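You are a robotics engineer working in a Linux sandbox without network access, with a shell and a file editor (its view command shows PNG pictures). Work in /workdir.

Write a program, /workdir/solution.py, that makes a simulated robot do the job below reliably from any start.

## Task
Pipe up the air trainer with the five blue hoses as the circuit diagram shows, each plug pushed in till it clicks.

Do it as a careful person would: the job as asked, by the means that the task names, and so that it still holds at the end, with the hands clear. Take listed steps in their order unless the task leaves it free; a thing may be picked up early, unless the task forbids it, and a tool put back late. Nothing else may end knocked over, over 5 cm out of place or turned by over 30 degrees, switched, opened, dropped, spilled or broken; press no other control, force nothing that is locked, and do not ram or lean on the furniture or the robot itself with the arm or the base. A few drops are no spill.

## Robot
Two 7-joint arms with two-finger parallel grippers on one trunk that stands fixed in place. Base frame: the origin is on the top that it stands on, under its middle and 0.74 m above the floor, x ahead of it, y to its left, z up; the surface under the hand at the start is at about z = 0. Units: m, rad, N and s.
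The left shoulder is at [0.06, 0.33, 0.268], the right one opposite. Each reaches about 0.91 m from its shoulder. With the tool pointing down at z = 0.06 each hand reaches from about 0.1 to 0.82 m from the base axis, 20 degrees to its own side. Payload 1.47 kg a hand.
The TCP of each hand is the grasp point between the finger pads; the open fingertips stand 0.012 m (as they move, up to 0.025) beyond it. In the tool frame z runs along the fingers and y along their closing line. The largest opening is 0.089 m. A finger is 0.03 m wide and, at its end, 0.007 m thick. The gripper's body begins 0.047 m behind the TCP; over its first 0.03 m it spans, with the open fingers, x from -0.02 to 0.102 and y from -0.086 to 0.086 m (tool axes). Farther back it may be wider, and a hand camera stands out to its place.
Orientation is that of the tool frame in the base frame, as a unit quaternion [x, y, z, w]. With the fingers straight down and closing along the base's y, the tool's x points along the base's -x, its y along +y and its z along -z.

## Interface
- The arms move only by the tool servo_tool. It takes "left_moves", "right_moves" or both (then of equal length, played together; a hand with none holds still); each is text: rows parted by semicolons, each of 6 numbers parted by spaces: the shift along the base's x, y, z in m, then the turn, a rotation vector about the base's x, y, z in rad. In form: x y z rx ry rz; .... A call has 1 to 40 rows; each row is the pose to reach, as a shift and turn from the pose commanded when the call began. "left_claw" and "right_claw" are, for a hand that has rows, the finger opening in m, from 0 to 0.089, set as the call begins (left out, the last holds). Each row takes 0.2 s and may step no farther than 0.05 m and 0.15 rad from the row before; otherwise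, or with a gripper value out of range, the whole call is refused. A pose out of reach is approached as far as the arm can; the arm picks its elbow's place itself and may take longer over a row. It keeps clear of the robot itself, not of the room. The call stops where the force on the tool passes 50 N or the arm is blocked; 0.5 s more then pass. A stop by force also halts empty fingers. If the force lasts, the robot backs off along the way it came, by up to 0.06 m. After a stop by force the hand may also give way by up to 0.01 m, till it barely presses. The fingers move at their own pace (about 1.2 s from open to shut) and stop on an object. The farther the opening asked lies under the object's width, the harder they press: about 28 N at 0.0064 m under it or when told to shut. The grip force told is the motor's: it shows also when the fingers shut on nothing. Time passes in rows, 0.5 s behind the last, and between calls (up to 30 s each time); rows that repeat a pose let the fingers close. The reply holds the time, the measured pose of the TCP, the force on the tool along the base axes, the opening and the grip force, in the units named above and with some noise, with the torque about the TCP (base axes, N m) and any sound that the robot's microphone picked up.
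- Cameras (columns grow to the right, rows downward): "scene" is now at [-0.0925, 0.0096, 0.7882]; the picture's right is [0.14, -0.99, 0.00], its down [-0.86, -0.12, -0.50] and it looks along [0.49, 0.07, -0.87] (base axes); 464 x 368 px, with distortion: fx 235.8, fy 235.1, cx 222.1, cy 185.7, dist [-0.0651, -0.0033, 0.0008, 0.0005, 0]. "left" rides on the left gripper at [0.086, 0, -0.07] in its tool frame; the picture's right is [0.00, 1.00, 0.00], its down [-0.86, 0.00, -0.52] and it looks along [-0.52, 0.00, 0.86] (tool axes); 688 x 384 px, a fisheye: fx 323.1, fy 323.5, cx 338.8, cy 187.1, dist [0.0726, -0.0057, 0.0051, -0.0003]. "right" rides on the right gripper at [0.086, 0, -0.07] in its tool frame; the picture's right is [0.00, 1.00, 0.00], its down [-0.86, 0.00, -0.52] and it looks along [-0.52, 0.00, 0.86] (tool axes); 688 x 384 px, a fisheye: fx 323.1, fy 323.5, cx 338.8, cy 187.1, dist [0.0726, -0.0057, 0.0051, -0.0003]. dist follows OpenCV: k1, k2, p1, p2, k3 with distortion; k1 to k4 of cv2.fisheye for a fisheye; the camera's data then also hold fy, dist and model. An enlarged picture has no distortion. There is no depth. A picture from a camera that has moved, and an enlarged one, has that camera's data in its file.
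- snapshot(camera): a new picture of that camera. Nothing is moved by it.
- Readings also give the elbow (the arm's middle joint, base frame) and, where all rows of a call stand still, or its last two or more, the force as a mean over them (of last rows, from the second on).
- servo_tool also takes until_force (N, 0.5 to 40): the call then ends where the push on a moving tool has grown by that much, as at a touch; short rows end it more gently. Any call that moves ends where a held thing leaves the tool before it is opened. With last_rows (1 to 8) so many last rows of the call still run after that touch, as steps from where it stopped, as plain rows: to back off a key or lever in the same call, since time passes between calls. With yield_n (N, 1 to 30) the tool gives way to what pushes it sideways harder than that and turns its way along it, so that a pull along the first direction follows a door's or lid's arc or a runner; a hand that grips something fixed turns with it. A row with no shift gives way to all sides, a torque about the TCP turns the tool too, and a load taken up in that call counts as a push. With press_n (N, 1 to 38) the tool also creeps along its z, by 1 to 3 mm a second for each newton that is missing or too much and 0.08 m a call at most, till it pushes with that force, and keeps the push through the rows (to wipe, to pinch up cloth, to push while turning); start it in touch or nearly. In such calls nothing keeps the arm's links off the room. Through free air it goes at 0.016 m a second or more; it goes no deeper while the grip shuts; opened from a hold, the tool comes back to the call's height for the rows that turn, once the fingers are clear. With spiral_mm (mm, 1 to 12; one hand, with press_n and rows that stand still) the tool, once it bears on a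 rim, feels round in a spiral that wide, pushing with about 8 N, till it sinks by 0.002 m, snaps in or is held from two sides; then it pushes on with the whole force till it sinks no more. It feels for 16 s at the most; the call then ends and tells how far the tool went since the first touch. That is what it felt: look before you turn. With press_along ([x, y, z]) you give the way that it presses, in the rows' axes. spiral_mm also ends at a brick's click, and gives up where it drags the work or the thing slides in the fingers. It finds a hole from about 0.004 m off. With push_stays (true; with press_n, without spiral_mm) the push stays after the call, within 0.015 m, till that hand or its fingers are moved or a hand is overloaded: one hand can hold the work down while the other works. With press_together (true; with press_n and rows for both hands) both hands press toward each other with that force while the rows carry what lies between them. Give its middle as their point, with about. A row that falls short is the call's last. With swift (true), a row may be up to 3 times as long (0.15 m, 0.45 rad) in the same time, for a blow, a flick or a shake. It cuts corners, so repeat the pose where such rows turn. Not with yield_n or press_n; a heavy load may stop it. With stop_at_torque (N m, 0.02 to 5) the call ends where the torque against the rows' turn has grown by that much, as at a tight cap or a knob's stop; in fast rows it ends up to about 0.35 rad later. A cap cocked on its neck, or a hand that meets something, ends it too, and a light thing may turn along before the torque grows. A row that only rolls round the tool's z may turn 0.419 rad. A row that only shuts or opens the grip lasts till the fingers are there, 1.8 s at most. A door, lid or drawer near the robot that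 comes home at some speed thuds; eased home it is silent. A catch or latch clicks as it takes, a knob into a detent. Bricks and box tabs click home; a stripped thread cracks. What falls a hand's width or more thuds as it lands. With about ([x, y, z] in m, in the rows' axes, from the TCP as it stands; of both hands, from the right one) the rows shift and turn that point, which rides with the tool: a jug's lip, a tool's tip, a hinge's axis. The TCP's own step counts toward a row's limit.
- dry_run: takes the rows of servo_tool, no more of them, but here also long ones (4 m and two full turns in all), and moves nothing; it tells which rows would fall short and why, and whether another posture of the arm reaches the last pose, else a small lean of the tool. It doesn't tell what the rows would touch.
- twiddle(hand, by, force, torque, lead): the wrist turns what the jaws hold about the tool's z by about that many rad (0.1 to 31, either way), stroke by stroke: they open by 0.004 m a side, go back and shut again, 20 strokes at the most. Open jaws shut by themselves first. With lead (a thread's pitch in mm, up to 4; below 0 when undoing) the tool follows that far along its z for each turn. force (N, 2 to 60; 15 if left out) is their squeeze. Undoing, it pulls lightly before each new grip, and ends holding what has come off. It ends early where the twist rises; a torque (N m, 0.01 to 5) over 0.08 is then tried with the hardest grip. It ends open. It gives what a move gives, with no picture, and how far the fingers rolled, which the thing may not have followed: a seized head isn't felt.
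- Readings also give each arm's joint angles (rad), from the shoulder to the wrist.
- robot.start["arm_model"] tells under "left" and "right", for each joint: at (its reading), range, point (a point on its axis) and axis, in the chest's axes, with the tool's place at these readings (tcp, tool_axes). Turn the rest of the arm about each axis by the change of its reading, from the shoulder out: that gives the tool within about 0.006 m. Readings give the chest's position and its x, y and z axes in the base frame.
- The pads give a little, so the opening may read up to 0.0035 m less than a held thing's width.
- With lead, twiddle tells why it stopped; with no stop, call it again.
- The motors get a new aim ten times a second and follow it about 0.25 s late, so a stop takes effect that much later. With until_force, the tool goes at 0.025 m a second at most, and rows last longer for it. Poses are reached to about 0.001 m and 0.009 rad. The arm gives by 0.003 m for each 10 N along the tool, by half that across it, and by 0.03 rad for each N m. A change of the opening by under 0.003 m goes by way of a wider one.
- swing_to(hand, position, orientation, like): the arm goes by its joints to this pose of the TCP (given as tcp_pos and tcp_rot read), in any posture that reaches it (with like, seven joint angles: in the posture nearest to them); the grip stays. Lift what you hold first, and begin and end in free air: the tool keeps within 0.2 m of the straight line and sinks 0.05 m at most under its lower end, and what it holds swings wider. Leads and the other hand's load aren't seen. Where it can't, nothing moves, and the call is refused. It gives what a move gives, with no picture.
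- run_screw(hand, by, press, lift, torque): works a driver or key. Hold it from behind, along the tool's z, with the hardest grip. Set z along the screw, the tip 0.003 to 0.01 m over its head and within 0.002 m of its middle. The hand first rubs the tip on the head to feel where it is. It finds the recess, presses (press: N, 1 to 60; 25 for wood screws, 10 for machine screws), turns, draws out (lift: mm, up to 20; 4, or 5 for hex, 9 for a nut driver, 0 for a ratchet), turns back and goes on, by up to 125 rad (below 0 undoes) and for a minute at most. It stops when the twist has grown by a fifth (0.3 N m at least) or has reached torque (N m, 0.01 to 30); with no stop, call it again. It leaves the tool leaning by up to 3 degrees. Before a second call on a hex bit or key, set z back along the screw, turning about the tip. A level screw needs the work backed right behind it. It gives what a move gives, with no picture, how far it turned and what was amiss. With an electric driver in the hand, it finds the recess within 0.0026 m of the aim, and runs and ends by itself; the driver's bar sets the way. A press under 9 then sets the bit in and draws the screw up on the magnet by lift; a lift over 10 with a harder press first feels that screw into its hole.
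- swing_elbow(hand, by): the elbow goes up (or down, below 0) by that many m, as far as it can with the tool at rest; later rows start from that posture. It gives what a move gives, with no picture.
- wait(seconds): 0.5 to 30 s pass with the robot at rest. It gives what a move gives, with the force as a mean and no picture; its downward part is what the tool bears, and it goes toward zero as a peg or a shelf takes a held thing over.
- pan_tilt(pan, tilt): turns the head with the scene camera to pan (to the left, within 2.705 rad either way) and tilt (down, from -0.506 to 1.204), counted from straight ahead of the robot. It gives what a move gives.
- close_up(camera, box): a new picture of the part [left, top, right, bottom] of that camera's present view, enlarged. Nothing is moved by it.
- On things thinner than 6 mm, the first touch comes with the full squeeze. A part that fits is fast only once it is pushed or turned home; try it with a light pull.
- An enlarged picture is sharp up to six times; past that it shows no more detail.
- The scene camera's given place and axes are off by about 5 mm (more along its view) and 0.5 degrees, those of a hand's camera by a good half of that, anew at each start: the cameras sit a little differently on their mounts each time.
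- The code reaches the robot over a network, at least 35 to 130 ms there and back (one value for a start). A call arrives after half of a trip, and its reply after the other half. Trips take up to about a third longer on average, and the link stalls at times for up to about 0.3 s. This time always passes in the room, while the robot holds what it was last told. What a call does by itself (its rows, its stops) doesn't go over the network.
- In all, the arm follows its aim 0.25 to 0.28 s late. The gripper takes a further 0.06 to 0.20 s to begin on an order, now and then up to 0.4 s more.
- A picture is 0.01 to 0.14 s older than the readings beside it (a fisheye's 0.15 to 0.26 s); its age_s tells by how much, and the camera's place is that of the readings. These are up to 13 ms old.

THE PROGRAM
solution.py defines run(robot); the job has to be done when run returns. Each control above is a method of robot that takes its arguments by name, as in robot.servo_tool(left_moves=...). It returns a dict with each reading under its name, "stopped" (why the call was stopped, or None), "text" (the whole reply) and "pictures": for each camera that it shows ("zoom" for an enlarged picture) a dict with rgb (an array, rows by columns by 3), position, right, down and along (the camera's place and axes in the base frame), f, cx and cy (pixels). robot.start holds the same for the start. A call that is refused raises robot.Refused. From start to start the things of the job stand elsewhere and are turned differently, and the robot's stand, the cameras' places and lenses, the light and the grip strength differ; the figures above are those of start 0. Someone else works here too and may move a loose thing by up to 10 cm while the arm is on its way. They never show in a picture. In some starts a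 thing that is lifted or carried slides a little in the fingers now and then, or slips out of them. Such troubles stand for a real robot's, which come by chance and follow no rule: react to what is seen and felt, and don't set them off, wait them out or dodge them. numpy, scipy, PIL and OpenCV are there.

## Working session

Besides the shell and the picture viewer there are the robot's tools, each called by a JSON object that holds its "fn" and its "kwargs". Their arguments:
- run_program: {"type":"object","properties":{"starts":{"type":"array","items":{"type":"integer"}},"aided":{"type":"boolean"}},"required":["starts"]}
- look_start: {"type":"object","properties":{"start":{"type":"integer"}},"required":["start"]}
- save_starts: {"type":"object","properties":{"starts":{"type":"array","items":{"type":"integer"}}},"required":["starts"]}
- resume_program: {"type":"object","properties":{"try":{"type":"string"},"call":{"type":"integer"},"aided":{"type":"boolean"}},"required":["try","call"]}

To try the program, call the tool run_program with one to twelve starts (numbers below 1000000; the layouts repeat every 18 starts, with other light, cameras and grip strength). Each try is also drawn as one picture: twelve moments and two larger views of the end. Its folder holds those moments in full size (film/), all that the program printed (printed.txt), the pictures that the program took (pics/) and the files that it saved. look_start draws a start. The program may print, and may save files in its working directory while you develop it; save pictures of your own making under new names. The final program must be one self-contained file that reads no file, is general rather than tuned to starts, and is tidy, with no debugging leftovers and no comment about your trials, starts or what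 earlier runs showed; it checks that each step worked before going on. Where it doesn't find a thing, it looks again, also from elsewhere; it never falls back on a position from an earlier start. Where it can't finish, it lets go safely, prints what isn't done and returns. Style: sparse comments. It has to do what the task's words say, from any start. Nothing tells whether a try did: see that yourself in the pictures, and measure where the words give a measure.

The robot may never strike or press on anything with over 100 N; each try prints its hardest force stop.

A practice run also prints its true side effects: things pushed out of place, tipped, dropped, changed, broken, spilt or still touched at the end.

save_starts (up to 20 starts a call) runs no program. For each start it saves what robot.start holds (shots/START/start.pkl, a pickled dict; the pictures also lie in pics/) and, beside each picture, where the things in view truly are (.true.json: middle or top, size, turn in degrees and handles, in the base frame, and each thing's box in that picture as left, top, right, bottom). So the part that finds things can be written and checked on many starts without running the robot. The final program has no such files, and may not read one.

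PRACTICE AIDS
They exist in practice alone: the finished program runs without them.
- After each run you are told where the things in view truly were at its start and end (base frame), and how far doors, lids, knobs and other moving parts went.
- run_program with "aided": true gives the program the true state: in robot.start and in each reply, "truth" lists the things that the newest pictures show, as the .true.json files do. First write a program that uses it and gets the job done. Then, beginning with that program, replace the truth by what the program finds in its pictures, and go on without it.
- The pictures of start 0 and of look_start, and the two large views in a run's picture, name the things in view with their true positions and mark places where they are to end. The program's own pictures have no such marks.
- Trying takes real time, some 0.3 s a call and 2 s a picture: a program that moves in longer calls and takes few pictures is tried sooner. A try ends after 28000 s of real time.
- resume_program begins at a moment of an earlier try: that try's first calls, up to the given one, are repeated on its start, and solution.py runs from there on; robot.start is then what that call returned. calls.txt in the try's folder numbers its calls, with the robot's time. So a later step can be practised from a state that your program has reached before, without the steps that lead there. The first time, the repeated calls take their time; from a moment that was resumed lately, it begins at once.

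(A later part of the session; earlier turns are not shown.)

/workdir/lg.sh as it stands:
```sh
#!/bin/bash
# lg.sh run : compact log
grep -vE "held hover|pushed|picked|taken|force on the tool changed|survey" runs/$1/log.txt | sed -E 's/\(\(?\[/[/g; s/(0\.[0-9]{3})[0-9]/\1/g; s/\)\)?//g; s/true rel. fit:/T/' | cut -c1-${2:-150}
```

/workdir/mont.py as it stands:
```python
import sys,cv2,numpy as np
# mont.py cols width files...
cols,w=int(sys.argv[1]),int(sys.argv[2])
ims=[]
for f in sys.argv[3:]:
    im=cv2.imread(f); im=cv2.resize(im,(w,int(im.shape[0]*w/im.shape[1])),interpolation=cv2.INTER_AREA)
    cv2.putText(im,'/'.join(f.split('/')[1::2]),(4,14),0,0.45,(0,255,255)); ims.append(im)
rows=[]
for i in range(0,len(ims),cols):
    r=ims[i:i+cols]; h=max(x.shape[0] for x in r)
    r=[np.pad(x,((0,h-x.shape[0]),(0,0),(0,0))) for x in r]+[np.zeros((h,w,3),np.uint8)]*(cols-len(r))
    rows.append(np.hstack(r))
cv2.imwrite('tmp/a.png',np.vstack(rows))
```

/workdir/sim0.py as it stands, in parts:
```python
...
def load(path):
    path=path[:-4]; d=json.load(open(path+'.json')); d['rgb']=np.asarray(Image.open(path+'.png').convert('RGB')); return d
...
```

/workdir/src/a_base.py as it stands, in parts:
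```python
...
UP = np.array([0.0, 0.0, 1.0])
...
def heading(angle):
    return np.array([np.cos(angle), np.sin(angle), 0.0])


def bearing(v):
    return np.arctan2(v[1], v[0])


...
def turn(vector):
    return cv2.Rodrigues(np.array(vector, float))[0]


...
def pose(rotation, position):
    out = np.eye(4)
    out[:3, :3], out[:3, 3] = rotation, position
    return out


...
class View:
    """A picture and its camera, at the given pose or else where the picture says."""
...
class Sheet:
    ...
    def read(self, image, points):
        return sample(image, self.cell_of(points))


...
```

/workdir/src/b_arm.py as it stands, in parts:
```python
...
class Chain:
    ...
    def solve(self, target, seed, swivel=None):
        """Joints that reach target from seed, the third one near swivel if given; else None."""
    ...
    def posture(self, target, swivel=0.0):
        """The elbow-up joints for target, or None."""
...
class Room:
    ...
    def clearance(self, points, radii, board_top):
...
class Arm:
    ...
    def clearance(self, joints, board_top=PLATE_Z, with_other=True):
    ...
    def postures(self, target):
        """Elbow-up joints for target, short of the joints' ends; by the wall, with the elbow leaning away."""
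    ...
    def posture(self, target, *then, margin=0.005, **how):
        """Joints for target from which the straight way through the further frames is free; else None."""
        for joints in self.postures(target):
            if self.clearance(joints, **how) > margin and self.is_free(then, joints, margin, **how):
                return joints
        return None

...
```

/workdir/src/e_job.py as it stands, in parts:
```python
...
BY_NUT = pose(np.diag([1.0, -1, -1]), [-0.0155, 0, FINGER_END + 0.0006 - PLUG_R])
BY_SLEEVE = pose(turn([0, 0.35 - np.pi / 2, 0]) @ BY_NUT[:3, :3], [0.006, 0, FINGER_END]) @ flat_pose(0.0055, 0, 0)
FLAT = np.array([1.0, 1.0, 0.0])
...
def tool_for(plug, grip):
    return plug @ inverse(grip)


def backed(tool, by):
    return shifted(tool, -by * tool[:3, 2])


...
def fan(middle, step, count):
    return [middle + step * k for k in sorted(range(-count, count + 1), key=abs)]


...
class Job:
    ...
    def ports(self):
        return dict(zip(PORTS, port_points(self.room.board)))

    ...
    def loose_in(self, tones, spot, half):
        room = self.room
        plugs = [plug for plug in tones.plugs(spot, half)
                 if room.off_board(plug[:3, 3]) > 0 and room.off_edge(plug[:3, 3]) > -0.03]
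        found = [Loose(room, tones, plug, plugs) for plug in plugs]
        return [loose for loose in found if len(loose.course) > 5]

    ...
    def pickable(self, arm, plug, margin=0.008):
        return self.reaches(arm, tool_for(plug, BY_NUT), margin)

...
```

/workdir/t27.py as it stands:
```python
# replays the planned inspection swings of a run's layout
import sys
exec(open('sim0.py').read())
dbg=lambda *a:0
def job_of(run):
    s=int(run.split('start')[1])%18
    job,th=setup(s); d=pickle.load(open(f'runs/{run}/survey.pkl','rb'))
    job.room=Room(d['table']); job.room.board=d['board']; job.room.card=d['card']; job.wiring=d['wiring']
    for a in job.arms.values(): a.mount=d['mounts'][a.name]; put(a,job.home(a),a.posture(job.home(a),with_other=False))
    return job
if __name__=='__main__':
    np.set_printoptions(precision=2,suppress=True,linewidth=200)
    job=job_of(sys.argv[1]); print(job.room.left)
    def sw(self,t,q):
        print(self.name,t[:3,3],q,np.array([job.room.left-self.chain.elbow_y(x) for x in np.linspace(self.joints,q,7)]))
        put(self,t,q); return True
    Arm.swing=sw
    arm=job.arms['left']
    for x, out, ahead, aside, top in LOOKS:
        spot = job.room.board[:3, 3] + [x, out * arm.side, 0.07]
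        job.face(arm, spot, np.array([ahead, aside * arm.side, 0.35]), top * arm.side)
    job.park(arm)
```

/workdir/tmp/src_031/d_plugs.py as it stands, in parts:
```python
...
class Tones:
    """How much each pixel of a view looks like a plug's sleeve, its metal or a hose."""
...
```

```bash
cd /workdir; cp -r src tmp/src_032; bash lg.sh 032_start76 150 | grep -vE "held before|track|inspect 10  set|loose end \($" | sed -E 's/stopped in row//' | cut -c1-150 | tail -48; grep -c CAUGHT runs/032*/log.txt | xargs; grep -h "^#[0-9]* again" runs/032*/log.txt | wc -l
```

```text
#601 TROUBLE there is no room to pass the plug
#602 lay beside right -1.4 0.253 0. 1.
#613 loose end (0.024
#617 pick right [0.401 -0.383] [0.401 -0.383], -39.2834, False
#632 TROUBLE there is no room to pass the plug
#633 lay beside right -1.4 0.253 0. 1.
#644 loose end (0.025
#644 pinch Loose right [0.375 -0.338 0.024] [0. 0. -1.] 1.1 0.064
#652 lay beside right -1.4 0.21 0. 1.
#660 loose end (0.043
#660 pinch Loose right [0.358 -0.324 0.024] [0. 0. -1.] 1.4 0.093
#668 lay beside right -1.4 0.18 0. 1.
#676 loose end (0.054
#676 pinch Loose right [0.387 -0.298 0.028] [0.179 0.234 -0.955] 3.3 0.107
#684 lay beside right -1.4 0.158 0. 0.955
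#692 loose end (0.088
#692 pinch Loose right [0.343 -0.315 0.024] [0. 0. -1.] 1.2 0.074
#697 TROUBLE the right fingers missed the hose
#706 loose end (0.082
#706 pinch Loose right [0.372 -0.346 0.024] [0. 0. -1.] 1.1 0.064
#714 lay beside right -1.4 0.21 0. 1.
#722 loose end (0.053
#722 pinch Loose right [0.350 -0.346 0.024] [0. 0. -1.] 1.1 0.064
#730 lay beside right -1.4 0.21 0. 1.
#738 loose end (0.055
#738 pinch Loose right [0.348 -0.345 0.024] [0. 0. -1.] 1.1 0.064
#746 lay beside right -1.4 0.21 -3.1416 -1.
#754 loose end (0.051
#754 pinch Loose right [0.342 -0.337 0.024] [0. 0. -1.] 1.2 0.074
#762 lay beside right -1.4 0.2 0. 1.
#770 loose end (0.048
#770 pinch Loose right [0.344 -0.331 0.024] [0. 0. -1.] 1.3 0.083
#778 lay beside right -1.4 0.19 -3.1416 -1.
#786 loose end (0.064
#786 pinch Loose right [0.342 -0.324 0.024] [0. 0. -1.] 1.3 0.083
#794 lay beside right -1.4 0.19 0. 1.
#799 TROUBLE the hose's loose end did not come to lie ready
#808 loose end (0.052
#808 pinch Loose right [0.363 -0.353 0.024] [0. 0. -1.] 1. 0.055
#816 lay beside right -1.4 0.22 0. 1.
#824 loose end (0.028
#824 pinch Loose right [0.382 -0.364 0.024] [0. 0. -1.] 1. 0.055
#832 lay beside right -1.4 0.22 0. 1.
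#840 loose end (0.016
#844 pick right [0.421 -0.395] [0.420 -0.396], -39.7371, False
#859 TROUBLE there is no room to pass the plug
#859 GIVE UP there is no room to pass the plug
#860 lay beside right -1.4 0.253 0. 1.
runs/032_start66/log.txt:0 runs/032_start67/log.txt:1 runs/032_start68/log.txt:0 runs/032_start69/log.txt:0 runs/032_start70/log.txt:0 runs/032_start71/log.txt:0 runs/032_start75/log.txt:0 runs/032_start76/log.txt:0 runs/032_start77/log.txt:0 runs/032_start79/log.txt:1 runs/032_start80/log.txt:0 runs/032_start82/log.txt:0
23
```

```bash
cd /workdir; grep -hE "^#[0-9]+ (pushed|again|insert) |snap" runs/032*/log.txt | sed -E 's/ Q .*//; s/stopped in row//; s/servo_tool [0-9.]+//' | grep -B1 -A1 "again" | cut -c1-110 | head -60; grep -E "ELBOW|OUT|MOVED|pop|thud|blocked" runs/032*/log.txt | cut -c10-170
```

```text
#193 pushed right [0.4787 1.4475 20.9005] [-0.4 -0.3 0.8]
#194 again right [-4.3954 1.6363 10.6863] [-0.8 -0.7 0.3]
#195      None (heard: snap)
#195 again right [-3.5159 1.8845 7.4991] [-2.8 -8.9 16.1]
#196 insert button valve A right [-2.6463 1.3287 6.6018] [2. -1.4 0.9]
--
#298 pushed right [1.205 0.2424 19.4354] [0.4 1. 0.4]
#299       4 (right hand): it sank and bears again, or is held fro (heard: snap)
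#299 again right [1.0392 0.0317 6.2916] [0.4 0.1 0.3]
#300 insert main valve P right [1.0392 0.1364 6.2917] [-0.9 0.7 0.7]
--
#372 pushed right [-0.1277 0.7921 19.6266] [-0.8 -0.7 1.7]
#373       4 (right hand): it sank and bears again, or is held fro (heard: snap)
#373 again right [-0.0681 -1.5261 8.182] [-0.5 1.1 0.7]
#374 insert main valve A right [0.0319 -1.5261 8.182] [1.1 0.5 0.7]
--
#410      None (heard: snap)
#410 again left [1.2305 -0.3131 7.5301] [-5.4 4. 17.8]
#411 insert cylinder A left [2.9571 -0.4725 2.5183] [-5.1 4.2 22.8]
--
#78 pushed left [-0.8461 -1.4704 20.2208] [-1. 0.7 1.4]
#79       4 (left hand): it sank and bears again, or is held from (heard: snap)
#79 again left [0.8634 0.3621 8.3709] [-0.4 0.3 1.1]
#80 insert supply P2 left [0.7634 0.3621 8.3709] [-0.1 -0.3 0.2]
--
#169 pushed left [-1.1589 -0.2528 19.5302] [-1.2 0.5 1.]
#170       4 (left hand): it sank and bears again, or is held from (heard: snap)
#170 again left [0.4162 3.0354 7.8479] [-0.5 -0.1 -0.1]
#171 insert main valve X left [0.3715 2.9903 7.8534] [0.3 -0.6 0.6]
--
#407 pushed left [0.3157 0.2273 18.277] [0.6 0.5 0.1]
#408       4 (left hand): it sank and bears again, or is held from (heard: snap)
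#408 again left [0.1665 0.0508 8.0182] [-0.7 1.3 0.2]
#409 insert cylinder A left [0.2421 0.1041 8.031] [-0.4 0.8 -0.2]
#481 pushed right [1.4742 -1.029 19.6081] [-0.4 1.1 1.7]
#482       4 (right hand): it sank and bears again, or is held fro (heard: snap)
#482 again right [-0.5604 1.523 7.8564] [0.3 0.1 1.2]
#483 insert cylinder B right [-0.4603 1.6163 7.8568] [0.8 -0.6 0.4]
--
#433      None (heard: snap)
#433 again right [0.6701 0.6659 8.056] [-1.8 -5. 13.]
#434 insert cylinder B right [0.5618 0.6801 8.1544] [-0.6 0. -0.6]
--
#74 pushed left [-0.6151 0.2395 20.6231] [0.6 1.1 1.8]
#75       4 (left hand): it sank and bears again, or is held from (heard: snap)
#75 again left [0.001 -0.3874 8.7804] [-0.9 0.4 1.2]
#76 insert supply P2 left [-0.0133 -0.523 8.6999] [-0.7 0. 0.1]
--
#385 pushed right [-0.1882 0.5855 19.5333] [-0.6 -0.2 1.7]
#386       4 (right hand): it sank and bears again, or is held fro (heard: snap)
#386 again right [1.0714 -1.5458 7.9384] [0.4 1. 0.3]
#387 insert main valve A right [1.1894 -1.5357 7.9468] [-0.4 -0.7 1.5]
--
#109 pushed right [0.3961 1.0853 19.3271] [0.2 -0.8 0.7]
#110       4 (right hand): it sank and bears again, or is held fro (heard: snap)
#110 again right [0.6131 -0.229 5.3168] [0.7 -2.1 0.5]
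#111 insert button valve P right [0.7131 -0.129 5.3168] [0.5 -0.5 0.]
--
#211      None (heard: snap)
#211 again right [0.597 0.4164 6.9602] [-0.4 -2.1 12.2]
start79/log.txt:#51 ELBOW right 0.0769 [-2.9843 -0.796 0.2771 0.9173 0.9233 2.9086 1.3886] [-2.449 -0.668 0.524 1.033 0.649 2.628 1.826] 0.829
```

```bash
cd /workdir; cat > t29.py <<'EOF'
__name__='x'
exec(open('t27.py').read())
np.set_printoptions(precision=3,suppress=True,linewidth=200)
job=job_of('032_start76'); print(job.room.left,job.room.card[:2,3])
anchor=job.ports['cylinder B']; way=bearing(np.array([0.4,-0.383])-anchor[:2]); print(anchor,way)
giver=job.arms['right']; taker=giver.other
def why(arm,path):
    out=[]
    q0=arm.chain.posture(path[0])
    if q0 is None: return 'unreach'
    for q in arm.postures(path[0]):
        q2=arm.chain.solve(path[1],q)
        out.append((round(arm.clearance(q,with_other=False),3), None if q2 is None else round(arm.clearance(q2,with_other=False),3)))
    return str([(float(a),b and float(b)) for a,b in out[:3]])
for w in fan(way,0.3,3):
  for out in (0.18,0.1,0.03):
    spot=anchor*FLAT+heading(way)*out+UP*0.22
    plug = pose(turn(UP * w) @ turn([0, 0.52, 0]), spot)
    taken, given = tool_for(plug, BY_SLEEVE), tool_for(plug, BY_NUT)
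    print(round(w,2),out,'giver',why(giver,[given, backed(given, 0.08)]),'taker',why(taker,[backed(taken, 0.07), taken]))
EOF
python3 t29.py; sed -n '/^#5[5-9][0-9] /p' runs/032_start76/log.txt | cut -c1-130 | tail; grep -B6 "no free way" runs/032_start76/log.txt | cut -c1-170; sed -n 585,603p runs/032_start76/calls.txt | xargs
```

```text
0.47200000000000003 [ 0.436 -0.115]
[ 0.366 -0.149  0.058] -1.4263229728803413
-1.43 0.18 giver [(0.08, 0.133), (0.08, 0.133), (0.08, 0.133)] taker [(0.097, 0.074), (0.095, 0.096), (0.065, 0.024)]
-1.43 0.1 giver [(0.091, 0.13), (0.089, 0.099), (0.091, 0.13)] taker [(0.059, 0.102), (0.056, 0.088), (0.063, 0.072)]
-1.43 0.03 giver [(0.106, 0.144), (0.089, 0.092), (0.106, 0.144)] taker [(0.03, 0.057), (0.054, 0.051), (0.083, 0.084)]
-1.73 0.18 giver [(0.095, 0.154), (0.076, 0.086), (0.095, 0.157)] taker [(0.101, 0.082), (0.103, 0.082), (0.056, 0.029)]
-1.73 0.1 giver [(0.101, 0.149), (0.047, 0.053), (0.101, 0.149)] taker [(0.079, 0.099), (0.064, 0.089), (0.095, 0.071)]
-1.73 0.03 giver [(0.116, 0.162), (0.058, 0.059), (0.116, 0.162)] taker [(0.037, 0.071), (0.054, 0.034), (0.076, 0.068)]
-1.13 0.18 giver [(0.071, 0.112), (0.071, 0.112), (0.071, 0.112)] taker [(0.087, 0.069), (0.095, 0.112), (0.055, 0.022)]
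-1.13 0.1 giver [(0.086, 0.117), (0.086, 0.117), (0.086, 0.117)] taker [(0.051, 0.096), (0.053, 0.088), (0.05, 0.063)]
-1.13 0.03 giver [(0.088, 0.118), (0.088, 0.118), (0.088, 0.118)] taker [(0.039, 0.054), (0.062, 0.067), (0.057, 0.061)]
-2.03 0.18 giver [(0.112, 0.13), (0.026, 0.032), (0.112, 0.17)] taker [(0.097, 0.072), (0.097, 0.072), (0.058, 0.041)]
-2.03 0.1 giver [(0.114, 0.157), (0.009, 0.012), (0.114, 0.157)] taker [(0.107, 0.089), (0.077, 0.089), (0.085, 0.063)]
-2.03 0.03 giver [(0.129, 0.142), (0.049, 0.049), (0.129, 0.142)] taker [(0.068, 0.09), (0.05, 0.064), (0.086, 0.1)]
-0.83 0.18 giver [(0.07, 0.086), (0.07, 0.086), (0.07, 0.086)] taker [(0.073, 0.061), (0.098, 0.109), (0.042, 0.017)]
-0.83 0.1 giver [(0.049, 0.085), (0.049, 0.085), (0.049, 0.085)] taker [(0.057, 0.095), (0.057, 0.092), (0.057, 0.067)]
-0.83 0.03 giver [(0.06, 0.085), (0.06, 0.085), (0.06, 0.085)] taker [(0.032, 0.07), (0.046, 0.06), (0.026, 0.029)]
-2.33 0.18 giver [(0.123, 0.121), (-0.017, -0.015), (0.123, 0.155)] taker unreach
-2.33 0.1 giver [(0.129, 0.114), (-0.004, -0.004), (0.129, 0.114)] taker [(0.066, 0.084), (0.066, 0.084), (0.066, 0.062)]
-2.33 0.03 giver [(0.123, 0.1), (0.08, 0.085), (0.123, 0.1)] taker [(0.076, 0.099), (0.067, 0.079), (0.076, 0.082)]
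-0.53 0.18 giver [(0.05, 0.052), (0.05, 0.052), (0.05, 0.052)] taker [(0.041, 0.041), (0.07, 0.086), (0.007, -0.003)]
-0.53 0.1 giver [(0.025, 0.055), (0.025, 0.055), (0.025, 0.055)] taker [(0.06, 0.072), (0.068, 0.095), (0.052, 0.044)]
-0.53 0.03 giver [(0.04, 0.065), (0.04, 0.065), (0.04, 0.065)] taker [(0.036, 0.061), (0.039, 0.066), (0.02, 0.03)]
#553 pick right [0.3973 -0.4029] (([0.3969 -0.4049], -85.2935, False))
#556 picked 0.0119 0.0005 [-0.294 1.0698 -0.2]
#570 TROUBLE there is no room to pass the plug
#571 lay beside right -1.4 0.2536 0. 1.
#579 track 0.8931 [0. 0.] 0.
#582 loose end (0.0285)
#586 pick right [0.4025 -0.3789] (([0.4031 -0.3801], -52.5274, False))
#589 picked 0.0106 0.0008 [0.4505 1.0719 -0.3]
#323     servo_tool 645.4 stopped in row 5 (right hand): the force on the tool changed by as muc ()
#323 insert main valve P right [0.1752 0.0624 8.1339] [0. 0. 0.8] Q [0.68 -0.05 -0.01 2.48 0.22 1.02 0.43] [0.05 0.02 0.01]
#329 track 0.9217 [0. 0.] 0.
#332 scan right 0 ()
#338 scan left 280 (([0.304 0.4563], -175, 69, 0), ([0.2636 0.3781], -159, 70, 1), ([0.3082 0.4198], -177, 59, 1), ([0.2713 0.3556], -167, 70, 1))
#338 pinch Loose left [0.4804 0.4457 0.0291] [0.0227 0.5222 -0.8525] 3.35 0.1997
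#338 TROUBLE the left hand has no free way to [0.48 0.4  0.1 ]
585 1248.7 s wait 586 1248.8 s close_up 587 1253.2 s servo_tool 588 1255.2 s servo_tool 589 1256.6 s servo_tool 590 1258.6 s servo_tool 591 1260.1 s swing_to 592 1261.5 s swing_to 593 1262.8 s swing_to 594 1264.7 s swing_to 595 1265.8 s swing_to 596 1267.9 s swing_to 597 1269.2 s swing_to 598 1271.6 s swing_to 599 1272.7 s swing_to 600 1275.4 s swing_to 601 1276.8 s swing_to 602 1283.1 s servo_tool 603 1297.1 s servo_tool
```

```bash
cd /workdir; P=runs/032_start76/pics; f=$(ls $P/*_right.png | sort -V | tail -16 | head -12); echo $f | tr ' ' '\n' | xargs -n1 basename | xargs; python3 mont.py 3 460 $(echo $f | cut -d' ' -f1-9); cat > t30.py <<'EOF'
__name__='x'
exec(open('t27.py').read())
np.set_printoptions(precision=3,suppress=True,linewidth=200)
job=job_of('032_start76'); arm=job.arms['right']
for f in sys.argv[1:]:
    t=Tones(View(load(f)))
    for l in job.loose_in(t,(0.39,-0.33),(0.25,0.25)):
        tool=tool_for(l.plug,BY_NUT); qs=list(arm.postures(backed(tool,0.08)))
        print(f[-14:],l.plug[:2,3],round(np.degrees(bearing(l.plug[:3,0]))),len(l.course),l.hemmed,job.pickable(arm,l.plug),[(round(arm.clearance(q,with_other=False),3)) for q in qs[:2]], qs and (lambda q:q is not None and round(arm.clearance(q,with_other=False),3))(arm.chain.solve(tool,qs[0])))
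EOF
python3 t30.py $f
```

```text
604_right.png 638_right.png 670_right.png 702_right.png 718_right.png 735_right.png 752_right.png 766_right.png 782_right.png 799_right.png 815_right.png 832_right.png
/604_right.png [ 0.395 -0.403] -85 76 False True [np.float64(0.074), np.float64(0.074)] 0.026
/638_right.png [ 0.4   -0.379] -54 74 False True [np.float64(0.03), np.float64(0.03)] 0.016
/670_right.png [ 0.399 -0.382] -42 81 False True [np.float64(0.031), np.float64(0.031)] 0.011
/702_right.png [ 0.399 -0.382] -38 81 False False [np.float64(0.03), np.float64(0.03)] 0.007
/718_right.png [ 0.4   -0.362] 1 82 False False [np.float64(0.007), np.float64(0.007)] 0.006
/735_right.png [ 0.429 -0.356] 0 82 False False [np.float64(-0.0), np.float64(-0.0)] -0.016
/752_right.png [ 0.402 -0.317] 21 82 True False [np.float64(-0.003), np.float64(-0.003)] -0.021
/766_right.png [ 0.418 -0.324] 43 82 True False [np.float64(0.005), np.float64(0.005)] -0.022
/782_right.png [ 0.403 -0.352] 11 82 False False [np.float64(-0.012), np.float64(-0.012)] -0.021
/799_right.png [ 0.401 -0.35 ] 11 82 False False [np.float64(-0.011), np.float64(-0.011)] -0.021
/815_right.png [ 0.4   -0.354] 7 82 False False [np.float64(-0.008), np.float64(-0.008)] -0.012
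/832_right.png [ 0.407 -0.357] 7 82 False False [np.float64(-0.009), np.float64(-0.009)] -0.01
```

View /workdir/tmp/a.png

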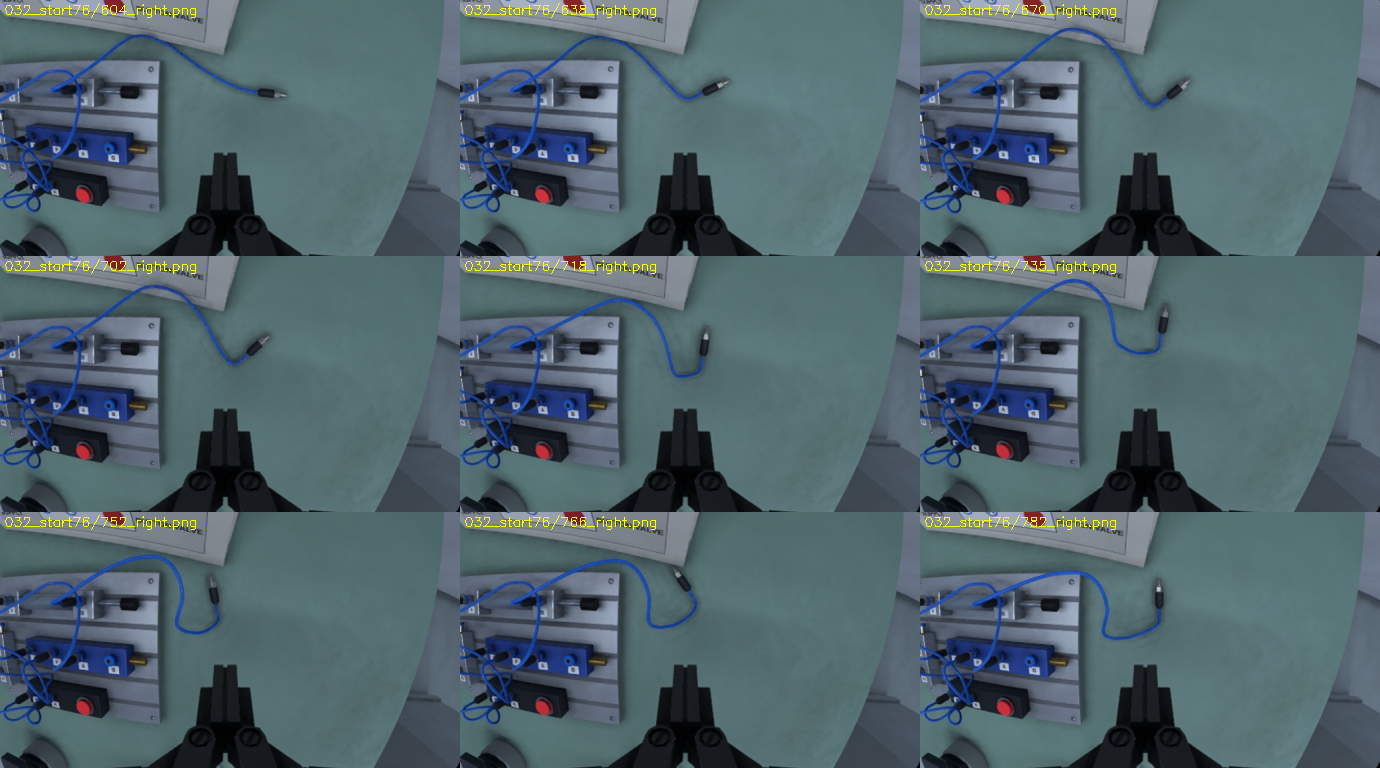

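```bash
cd /workdir; ls; wc -l src/*.py; cat build.sh; cat src/a_base.py
```

```text
__pycache__
build.sh
dbg.py
e1.py
ed.py
exp.py
exp2.py
exp3.py
exp4.py
exp5.py
exp6.py
exp7.py
exp8.py
geo.py
hand.py
lg.sh
lib0.py
mkres.sh
mock.sh
mont.py
pic.py
pics
runs
shots
show.py
sim0.py
solution.py
src
start0
survey.py
t1.py
t10.py
t11.py
t12.py
t13.py
t14.py
t15.py
t16.py
t17.py
t18.py
t19.py
t2.py
t20.py
t21.py
t22.py
t23.py
t24.py
t25.py
t26.py
t27.py
t28.py
t29.py
t3.py
t30.py
t4.py
t5.py
t6.py
t7.py
t8.py
t9.py
t9b.py
tmp
tr3.py
  214 src/a_base.py
  355 src/b_arm.py
  175 src/c_board.py
  138 src/d_plugs.py
  117 src/d_thicket.py
  763 src/e_job.py
   13 src/f_run.py
 1775 total
#!/bin/bash
cat src/[a-e]_*.py dbg.py ${1:-src/f_run.py} > solution.py && python3 -m py_compile solution.py
"""Pipes up the air trainer as its circuit diagram shows.

The plugs lie flat and the ports face up, so each plug is picked up by its nut
with one hand and passed to the other, which takes the sleeve from behind and
pushes the plug in. The loose end of a hose is laid beside the trainer meanwhile.
"""
import collections
import contextlib
import itertools

import cv2
import numpy as np
from scipy import ndimage
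from scipy.optimize import least_squares, minimize
from scipy.spatial import cKDTree
from scipy.spatial.transform import Rotation

UP = np.array([0.0, 0.0, 1.0])
SIDES = {"left": 1, "right": -1}

# The trainer, in its own frame: x away from the operator, y to the left.
PORTS = {
    "cylinder A": (0.075, 0.080), "cylinder B": (0.075, -0.070),
    "supply P1": (0.0, 0.135), "supply P2": (-0.050, 0.135),
    "main valve X": (0.0, 0.035), "main valve P": (0.0, -0.015),
    "main valve A": (0.0, -0.065), "main valve B": (0.0, -0.115),
    "button valve P": (-0.075, 0.050), "button valve A": (-0.075, 0.005),
}
LAYOUT, PORT_Z = np.array(list(PORTS.values())), 0.058
BOARD_HALF, PLATE_Z, BLOCK_Z = np.array([0.115, 0.17]), 0.015, 0.046
BLOCKS = np.array([  # lowest and highest corner: cylinder, supply, main valve, button valve, red button
    [[0.050, -0.157, 0], [0.096, 0.105, BLOCK_Z]], [[-0.082, 0.113, 0], [0.035, 0.157, BLOCK_Z]],
    [[-0.027, -0.165, 0], [0.014, 0.057, BLOCK_Z]], [[-0.106, -0.088, 0], [-0.060, 0.072, BLOCK_Z]],
    [[-0.105, -0.085, 0], [-0.060, -0.040, 0.066]]])
CARD_HALF_WIDTH, CARD_HEIGHT, CARD_LEAN = 0.21, 0.265, 0.5

# A plug's frame has its origin between sleeve and nut, and x toward the tip.
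PLUG_R, SLEEVE, NUT, TIP = 0.006, 0.020, 0.008, 0.020
SEATED_Z, PLUG_TOP = PORT_Z + NUT, PORT_Z + NUT + SLEEVE
HOSE_R, HOSE_LENGTH, TRACE_STEP = 0.002, 0.34, 0.005

FINGER_END = 0.0245
CAMERA_AT = np.array([0.086, 0.0, -0.07])
CAMERA_LOOK = np.array([-0.516, 0.0, 0.856])


class Trouble(Exception):
    """A step did not work."""


class NoWay(Trouble):
    """A hand has no free way to where it should go."""


# ---------------------------------------------------------------- geometry

def unit(v):
    v = np.asarray(v, float)
    return v / np.linalg.norm(v)


def heading(angle):
    return np.array([np.cos(angle), np.sin(angle), 0.0])


def bearing(v):
    return np.arctan2(v[1], v[0])


def wrap(angle):
    return (angle + np.pi) % (2 * np.pi) - np.pi


def turn(vector):
    return cv2.Rodrigues(np.array(vector, float))[0]


def turn_of(matrix):
    return Rotation.from_matrix(matrix).as_rotvec()


def axes(z, toward_x):
    z = unit(z)
    x = unit(np.asarray(toward_x, float) - z * np.dot(toward_x, z))
    return np.column_stack([x, np.cross(z, x), z])


def pose(rotation, position):
    out = np.eye(4)
    out[:3, :3], out[:3, 3] = rotation, position
    return out


def flat_pose(x, y, yaw, z=0.0):
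    return pose(turn(UP * yaw), [x, y, z])


def shifted(frame, by):
    return pose(frame[:3, :3], frame[:3, 3] + by)


def carry(frame, points):
    return np.asarray(points, float) @ frame[:3, :3].T + frame[:3, 3]


def inverse(frame):
    return np.linalg.inv(frame)


def between(a, b, share):
    spin = turn_of(b[:3, :3] @ a[:3, :3].T)
    return pose(turn(spin * share) @ a[:3, :3], a[:3, 3] + (b[:3, 3] - a[:3, 3]) * share)


def gap(a, b):
    """Distance and angle between two frames."""
    return (np.linalg.norm(a[:3, 3] - b[:3, 3]),
            np.linalg.norm(turn_of(b[:3, :3] @ a[:3, :3].T)))


def subdivide(way):
    """The frames after the first, with more of them in between."""
    fine = []
    for a, b in zip(way, way[1:]):
        far, angle = gap(a, b)
        count = int(max(far / 0.05, angle / 0.25)) + 1
        fine += [between(a, b, (i + 1) / count) for i in range(count)]
    return fine


def lens(mount):
    """A hand camera's pose in its tool's frame; mount is how it differs from the nominal one."""
    return pose(axes(CAMERA_LOOK, [0, 1, 0]), CAMERA_AT) @ pose(turn(mount[3:]), mount[:3])


def looking_from(eye, target, top):
    """The tool's pose for a hand camera at eye that faces target, its picture's top toward top."""
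    rotation = axes(np.subtract(target, eye), top) @ axes(CAMERA_LOOK, [1, 0, 0]).T
    return pose(rotation, eye - rotation @ CAMERA_AT)


class View:
    """A picture and its camera, at the given pose or else where the picture says."""

    def __init__(self, picture, camera=None):
        if camera is None:
            camera = pose(axes(picture["along"], picture["right"]), picture["position"])
        self.picture, self.rgb = picture, np.asarray(picture["rgb"])
        self.axes, self.eye = camera[:3, :3], camera[:3, 3]
        self.focal = np.array([picture["f"], picture.get("fy", picture["f"])])
        self.centre = np.array([picture["cx"], picture["cy"]]) - 0.5
        self.fisheye = picture.get("model") == "fisheye"
        self.dist = np.asarray(picture.get("dist", np.zeros(5)), float)

    def project(self, points):
        local = (np.asarray(points, float) - self.eye) @ self.axes
        d = self.dist
        if self.fisheye:
            radius = np.hypot(local[..., 0], local[..., 1]) + 1e-12
            angle = np.arctan2(radius, local[..., 2])
            a2 = np.minimum(angle, 1.4) ** 2
            bent = angle * (1 + a2 * (d[0] + a2 * (d[1] + a2 * (d[2] + a2 * d[3]))))
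            flat = local[..., :2] * (bent / radius)[..., None]
        else:
            flat = local[..., :2] / np.maximum(local[..., 2:], 1e-4)
            x, y = flat[..., 0], flat[..., 1]
            r2 = np.minimum(x * x + y * y, 2.5)
            k = 1 + r2 * (d[0] + r2 * (d[1] + r2 * d[4]))
            flat = np.stack([x * k + 2 * d[2] * x * y + d[3] * (r2 + 2 * x * x),
                             y * k + 2 * d[3] * x * y + d[2] * (r2 + 2 * y * y)], -1)
        return flat * self.focal + self.centre

    def sees(self, points, margin=0):
        uv = self.project(points)
        size = np.array(self.rgb.shape[1::-1]) - 1
        return np.all((uv >= margin) & (uv <= size - margin), -1)

    def box_round(self, points):
        """A square part of the picture that holds the points."""
        uv = self.project(points).reshape(-1, 2)
        size = np.array(self.rgb.shape[1::-1])
        side = min(np.ptp(uv, axis=0).max(), size.min())
        corner = np.clip((uv.min(0) + uv.max(0) - side) / 2, 0, size - side)
        return [int(v) for v in (*corner, *(corner + side))]


class Sheet:
    """A view redrawn on the x-y plane of a frame; rows run along y, columns along x."""

    def __init__(self, view, frame, half, cell):
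        self.frame, self.cell = frame, cell
        self.middle = np.round(np.asarray(half) / cell).astype(int)
        cols, rows = np.meshgrid(np.arange(2 * self.middle[0] + 1), np.arange(2 * self.middle[1] + 1))
        self.points = self.point(np.stack([cols, rows], -1))
        uv = view.project(self.points).astype(np.float32)
        self.rgb = cv2.remap(view.rgb, uv[..., 0], uv[..., 1], cv2.INTER_LINEAR,
                             borderMode=cv2.BORDER_REPLICATE).astype(np.float32)
        self.seen = view.sees(self.points)

    def point(self, cells):
        local = (np.asarray(cells, float) - self.middle) * self.cell
        return local @ self.frame[:3, :2].T + self.frame[:3, 3]

    def cell_of(self, points):
        return (np.asarray(points) - self.frame[:3, 3]) @ self.frame[:3, :2] / self.cell + self.middle

    def read(self, image, points):
        return sample(image, self.cell_of(points))


def sample(image, uv):
    return ndimage.map_coordinates(image, [uv[..., 1], uv[..., 0]], order=1, mode="nearest")
```

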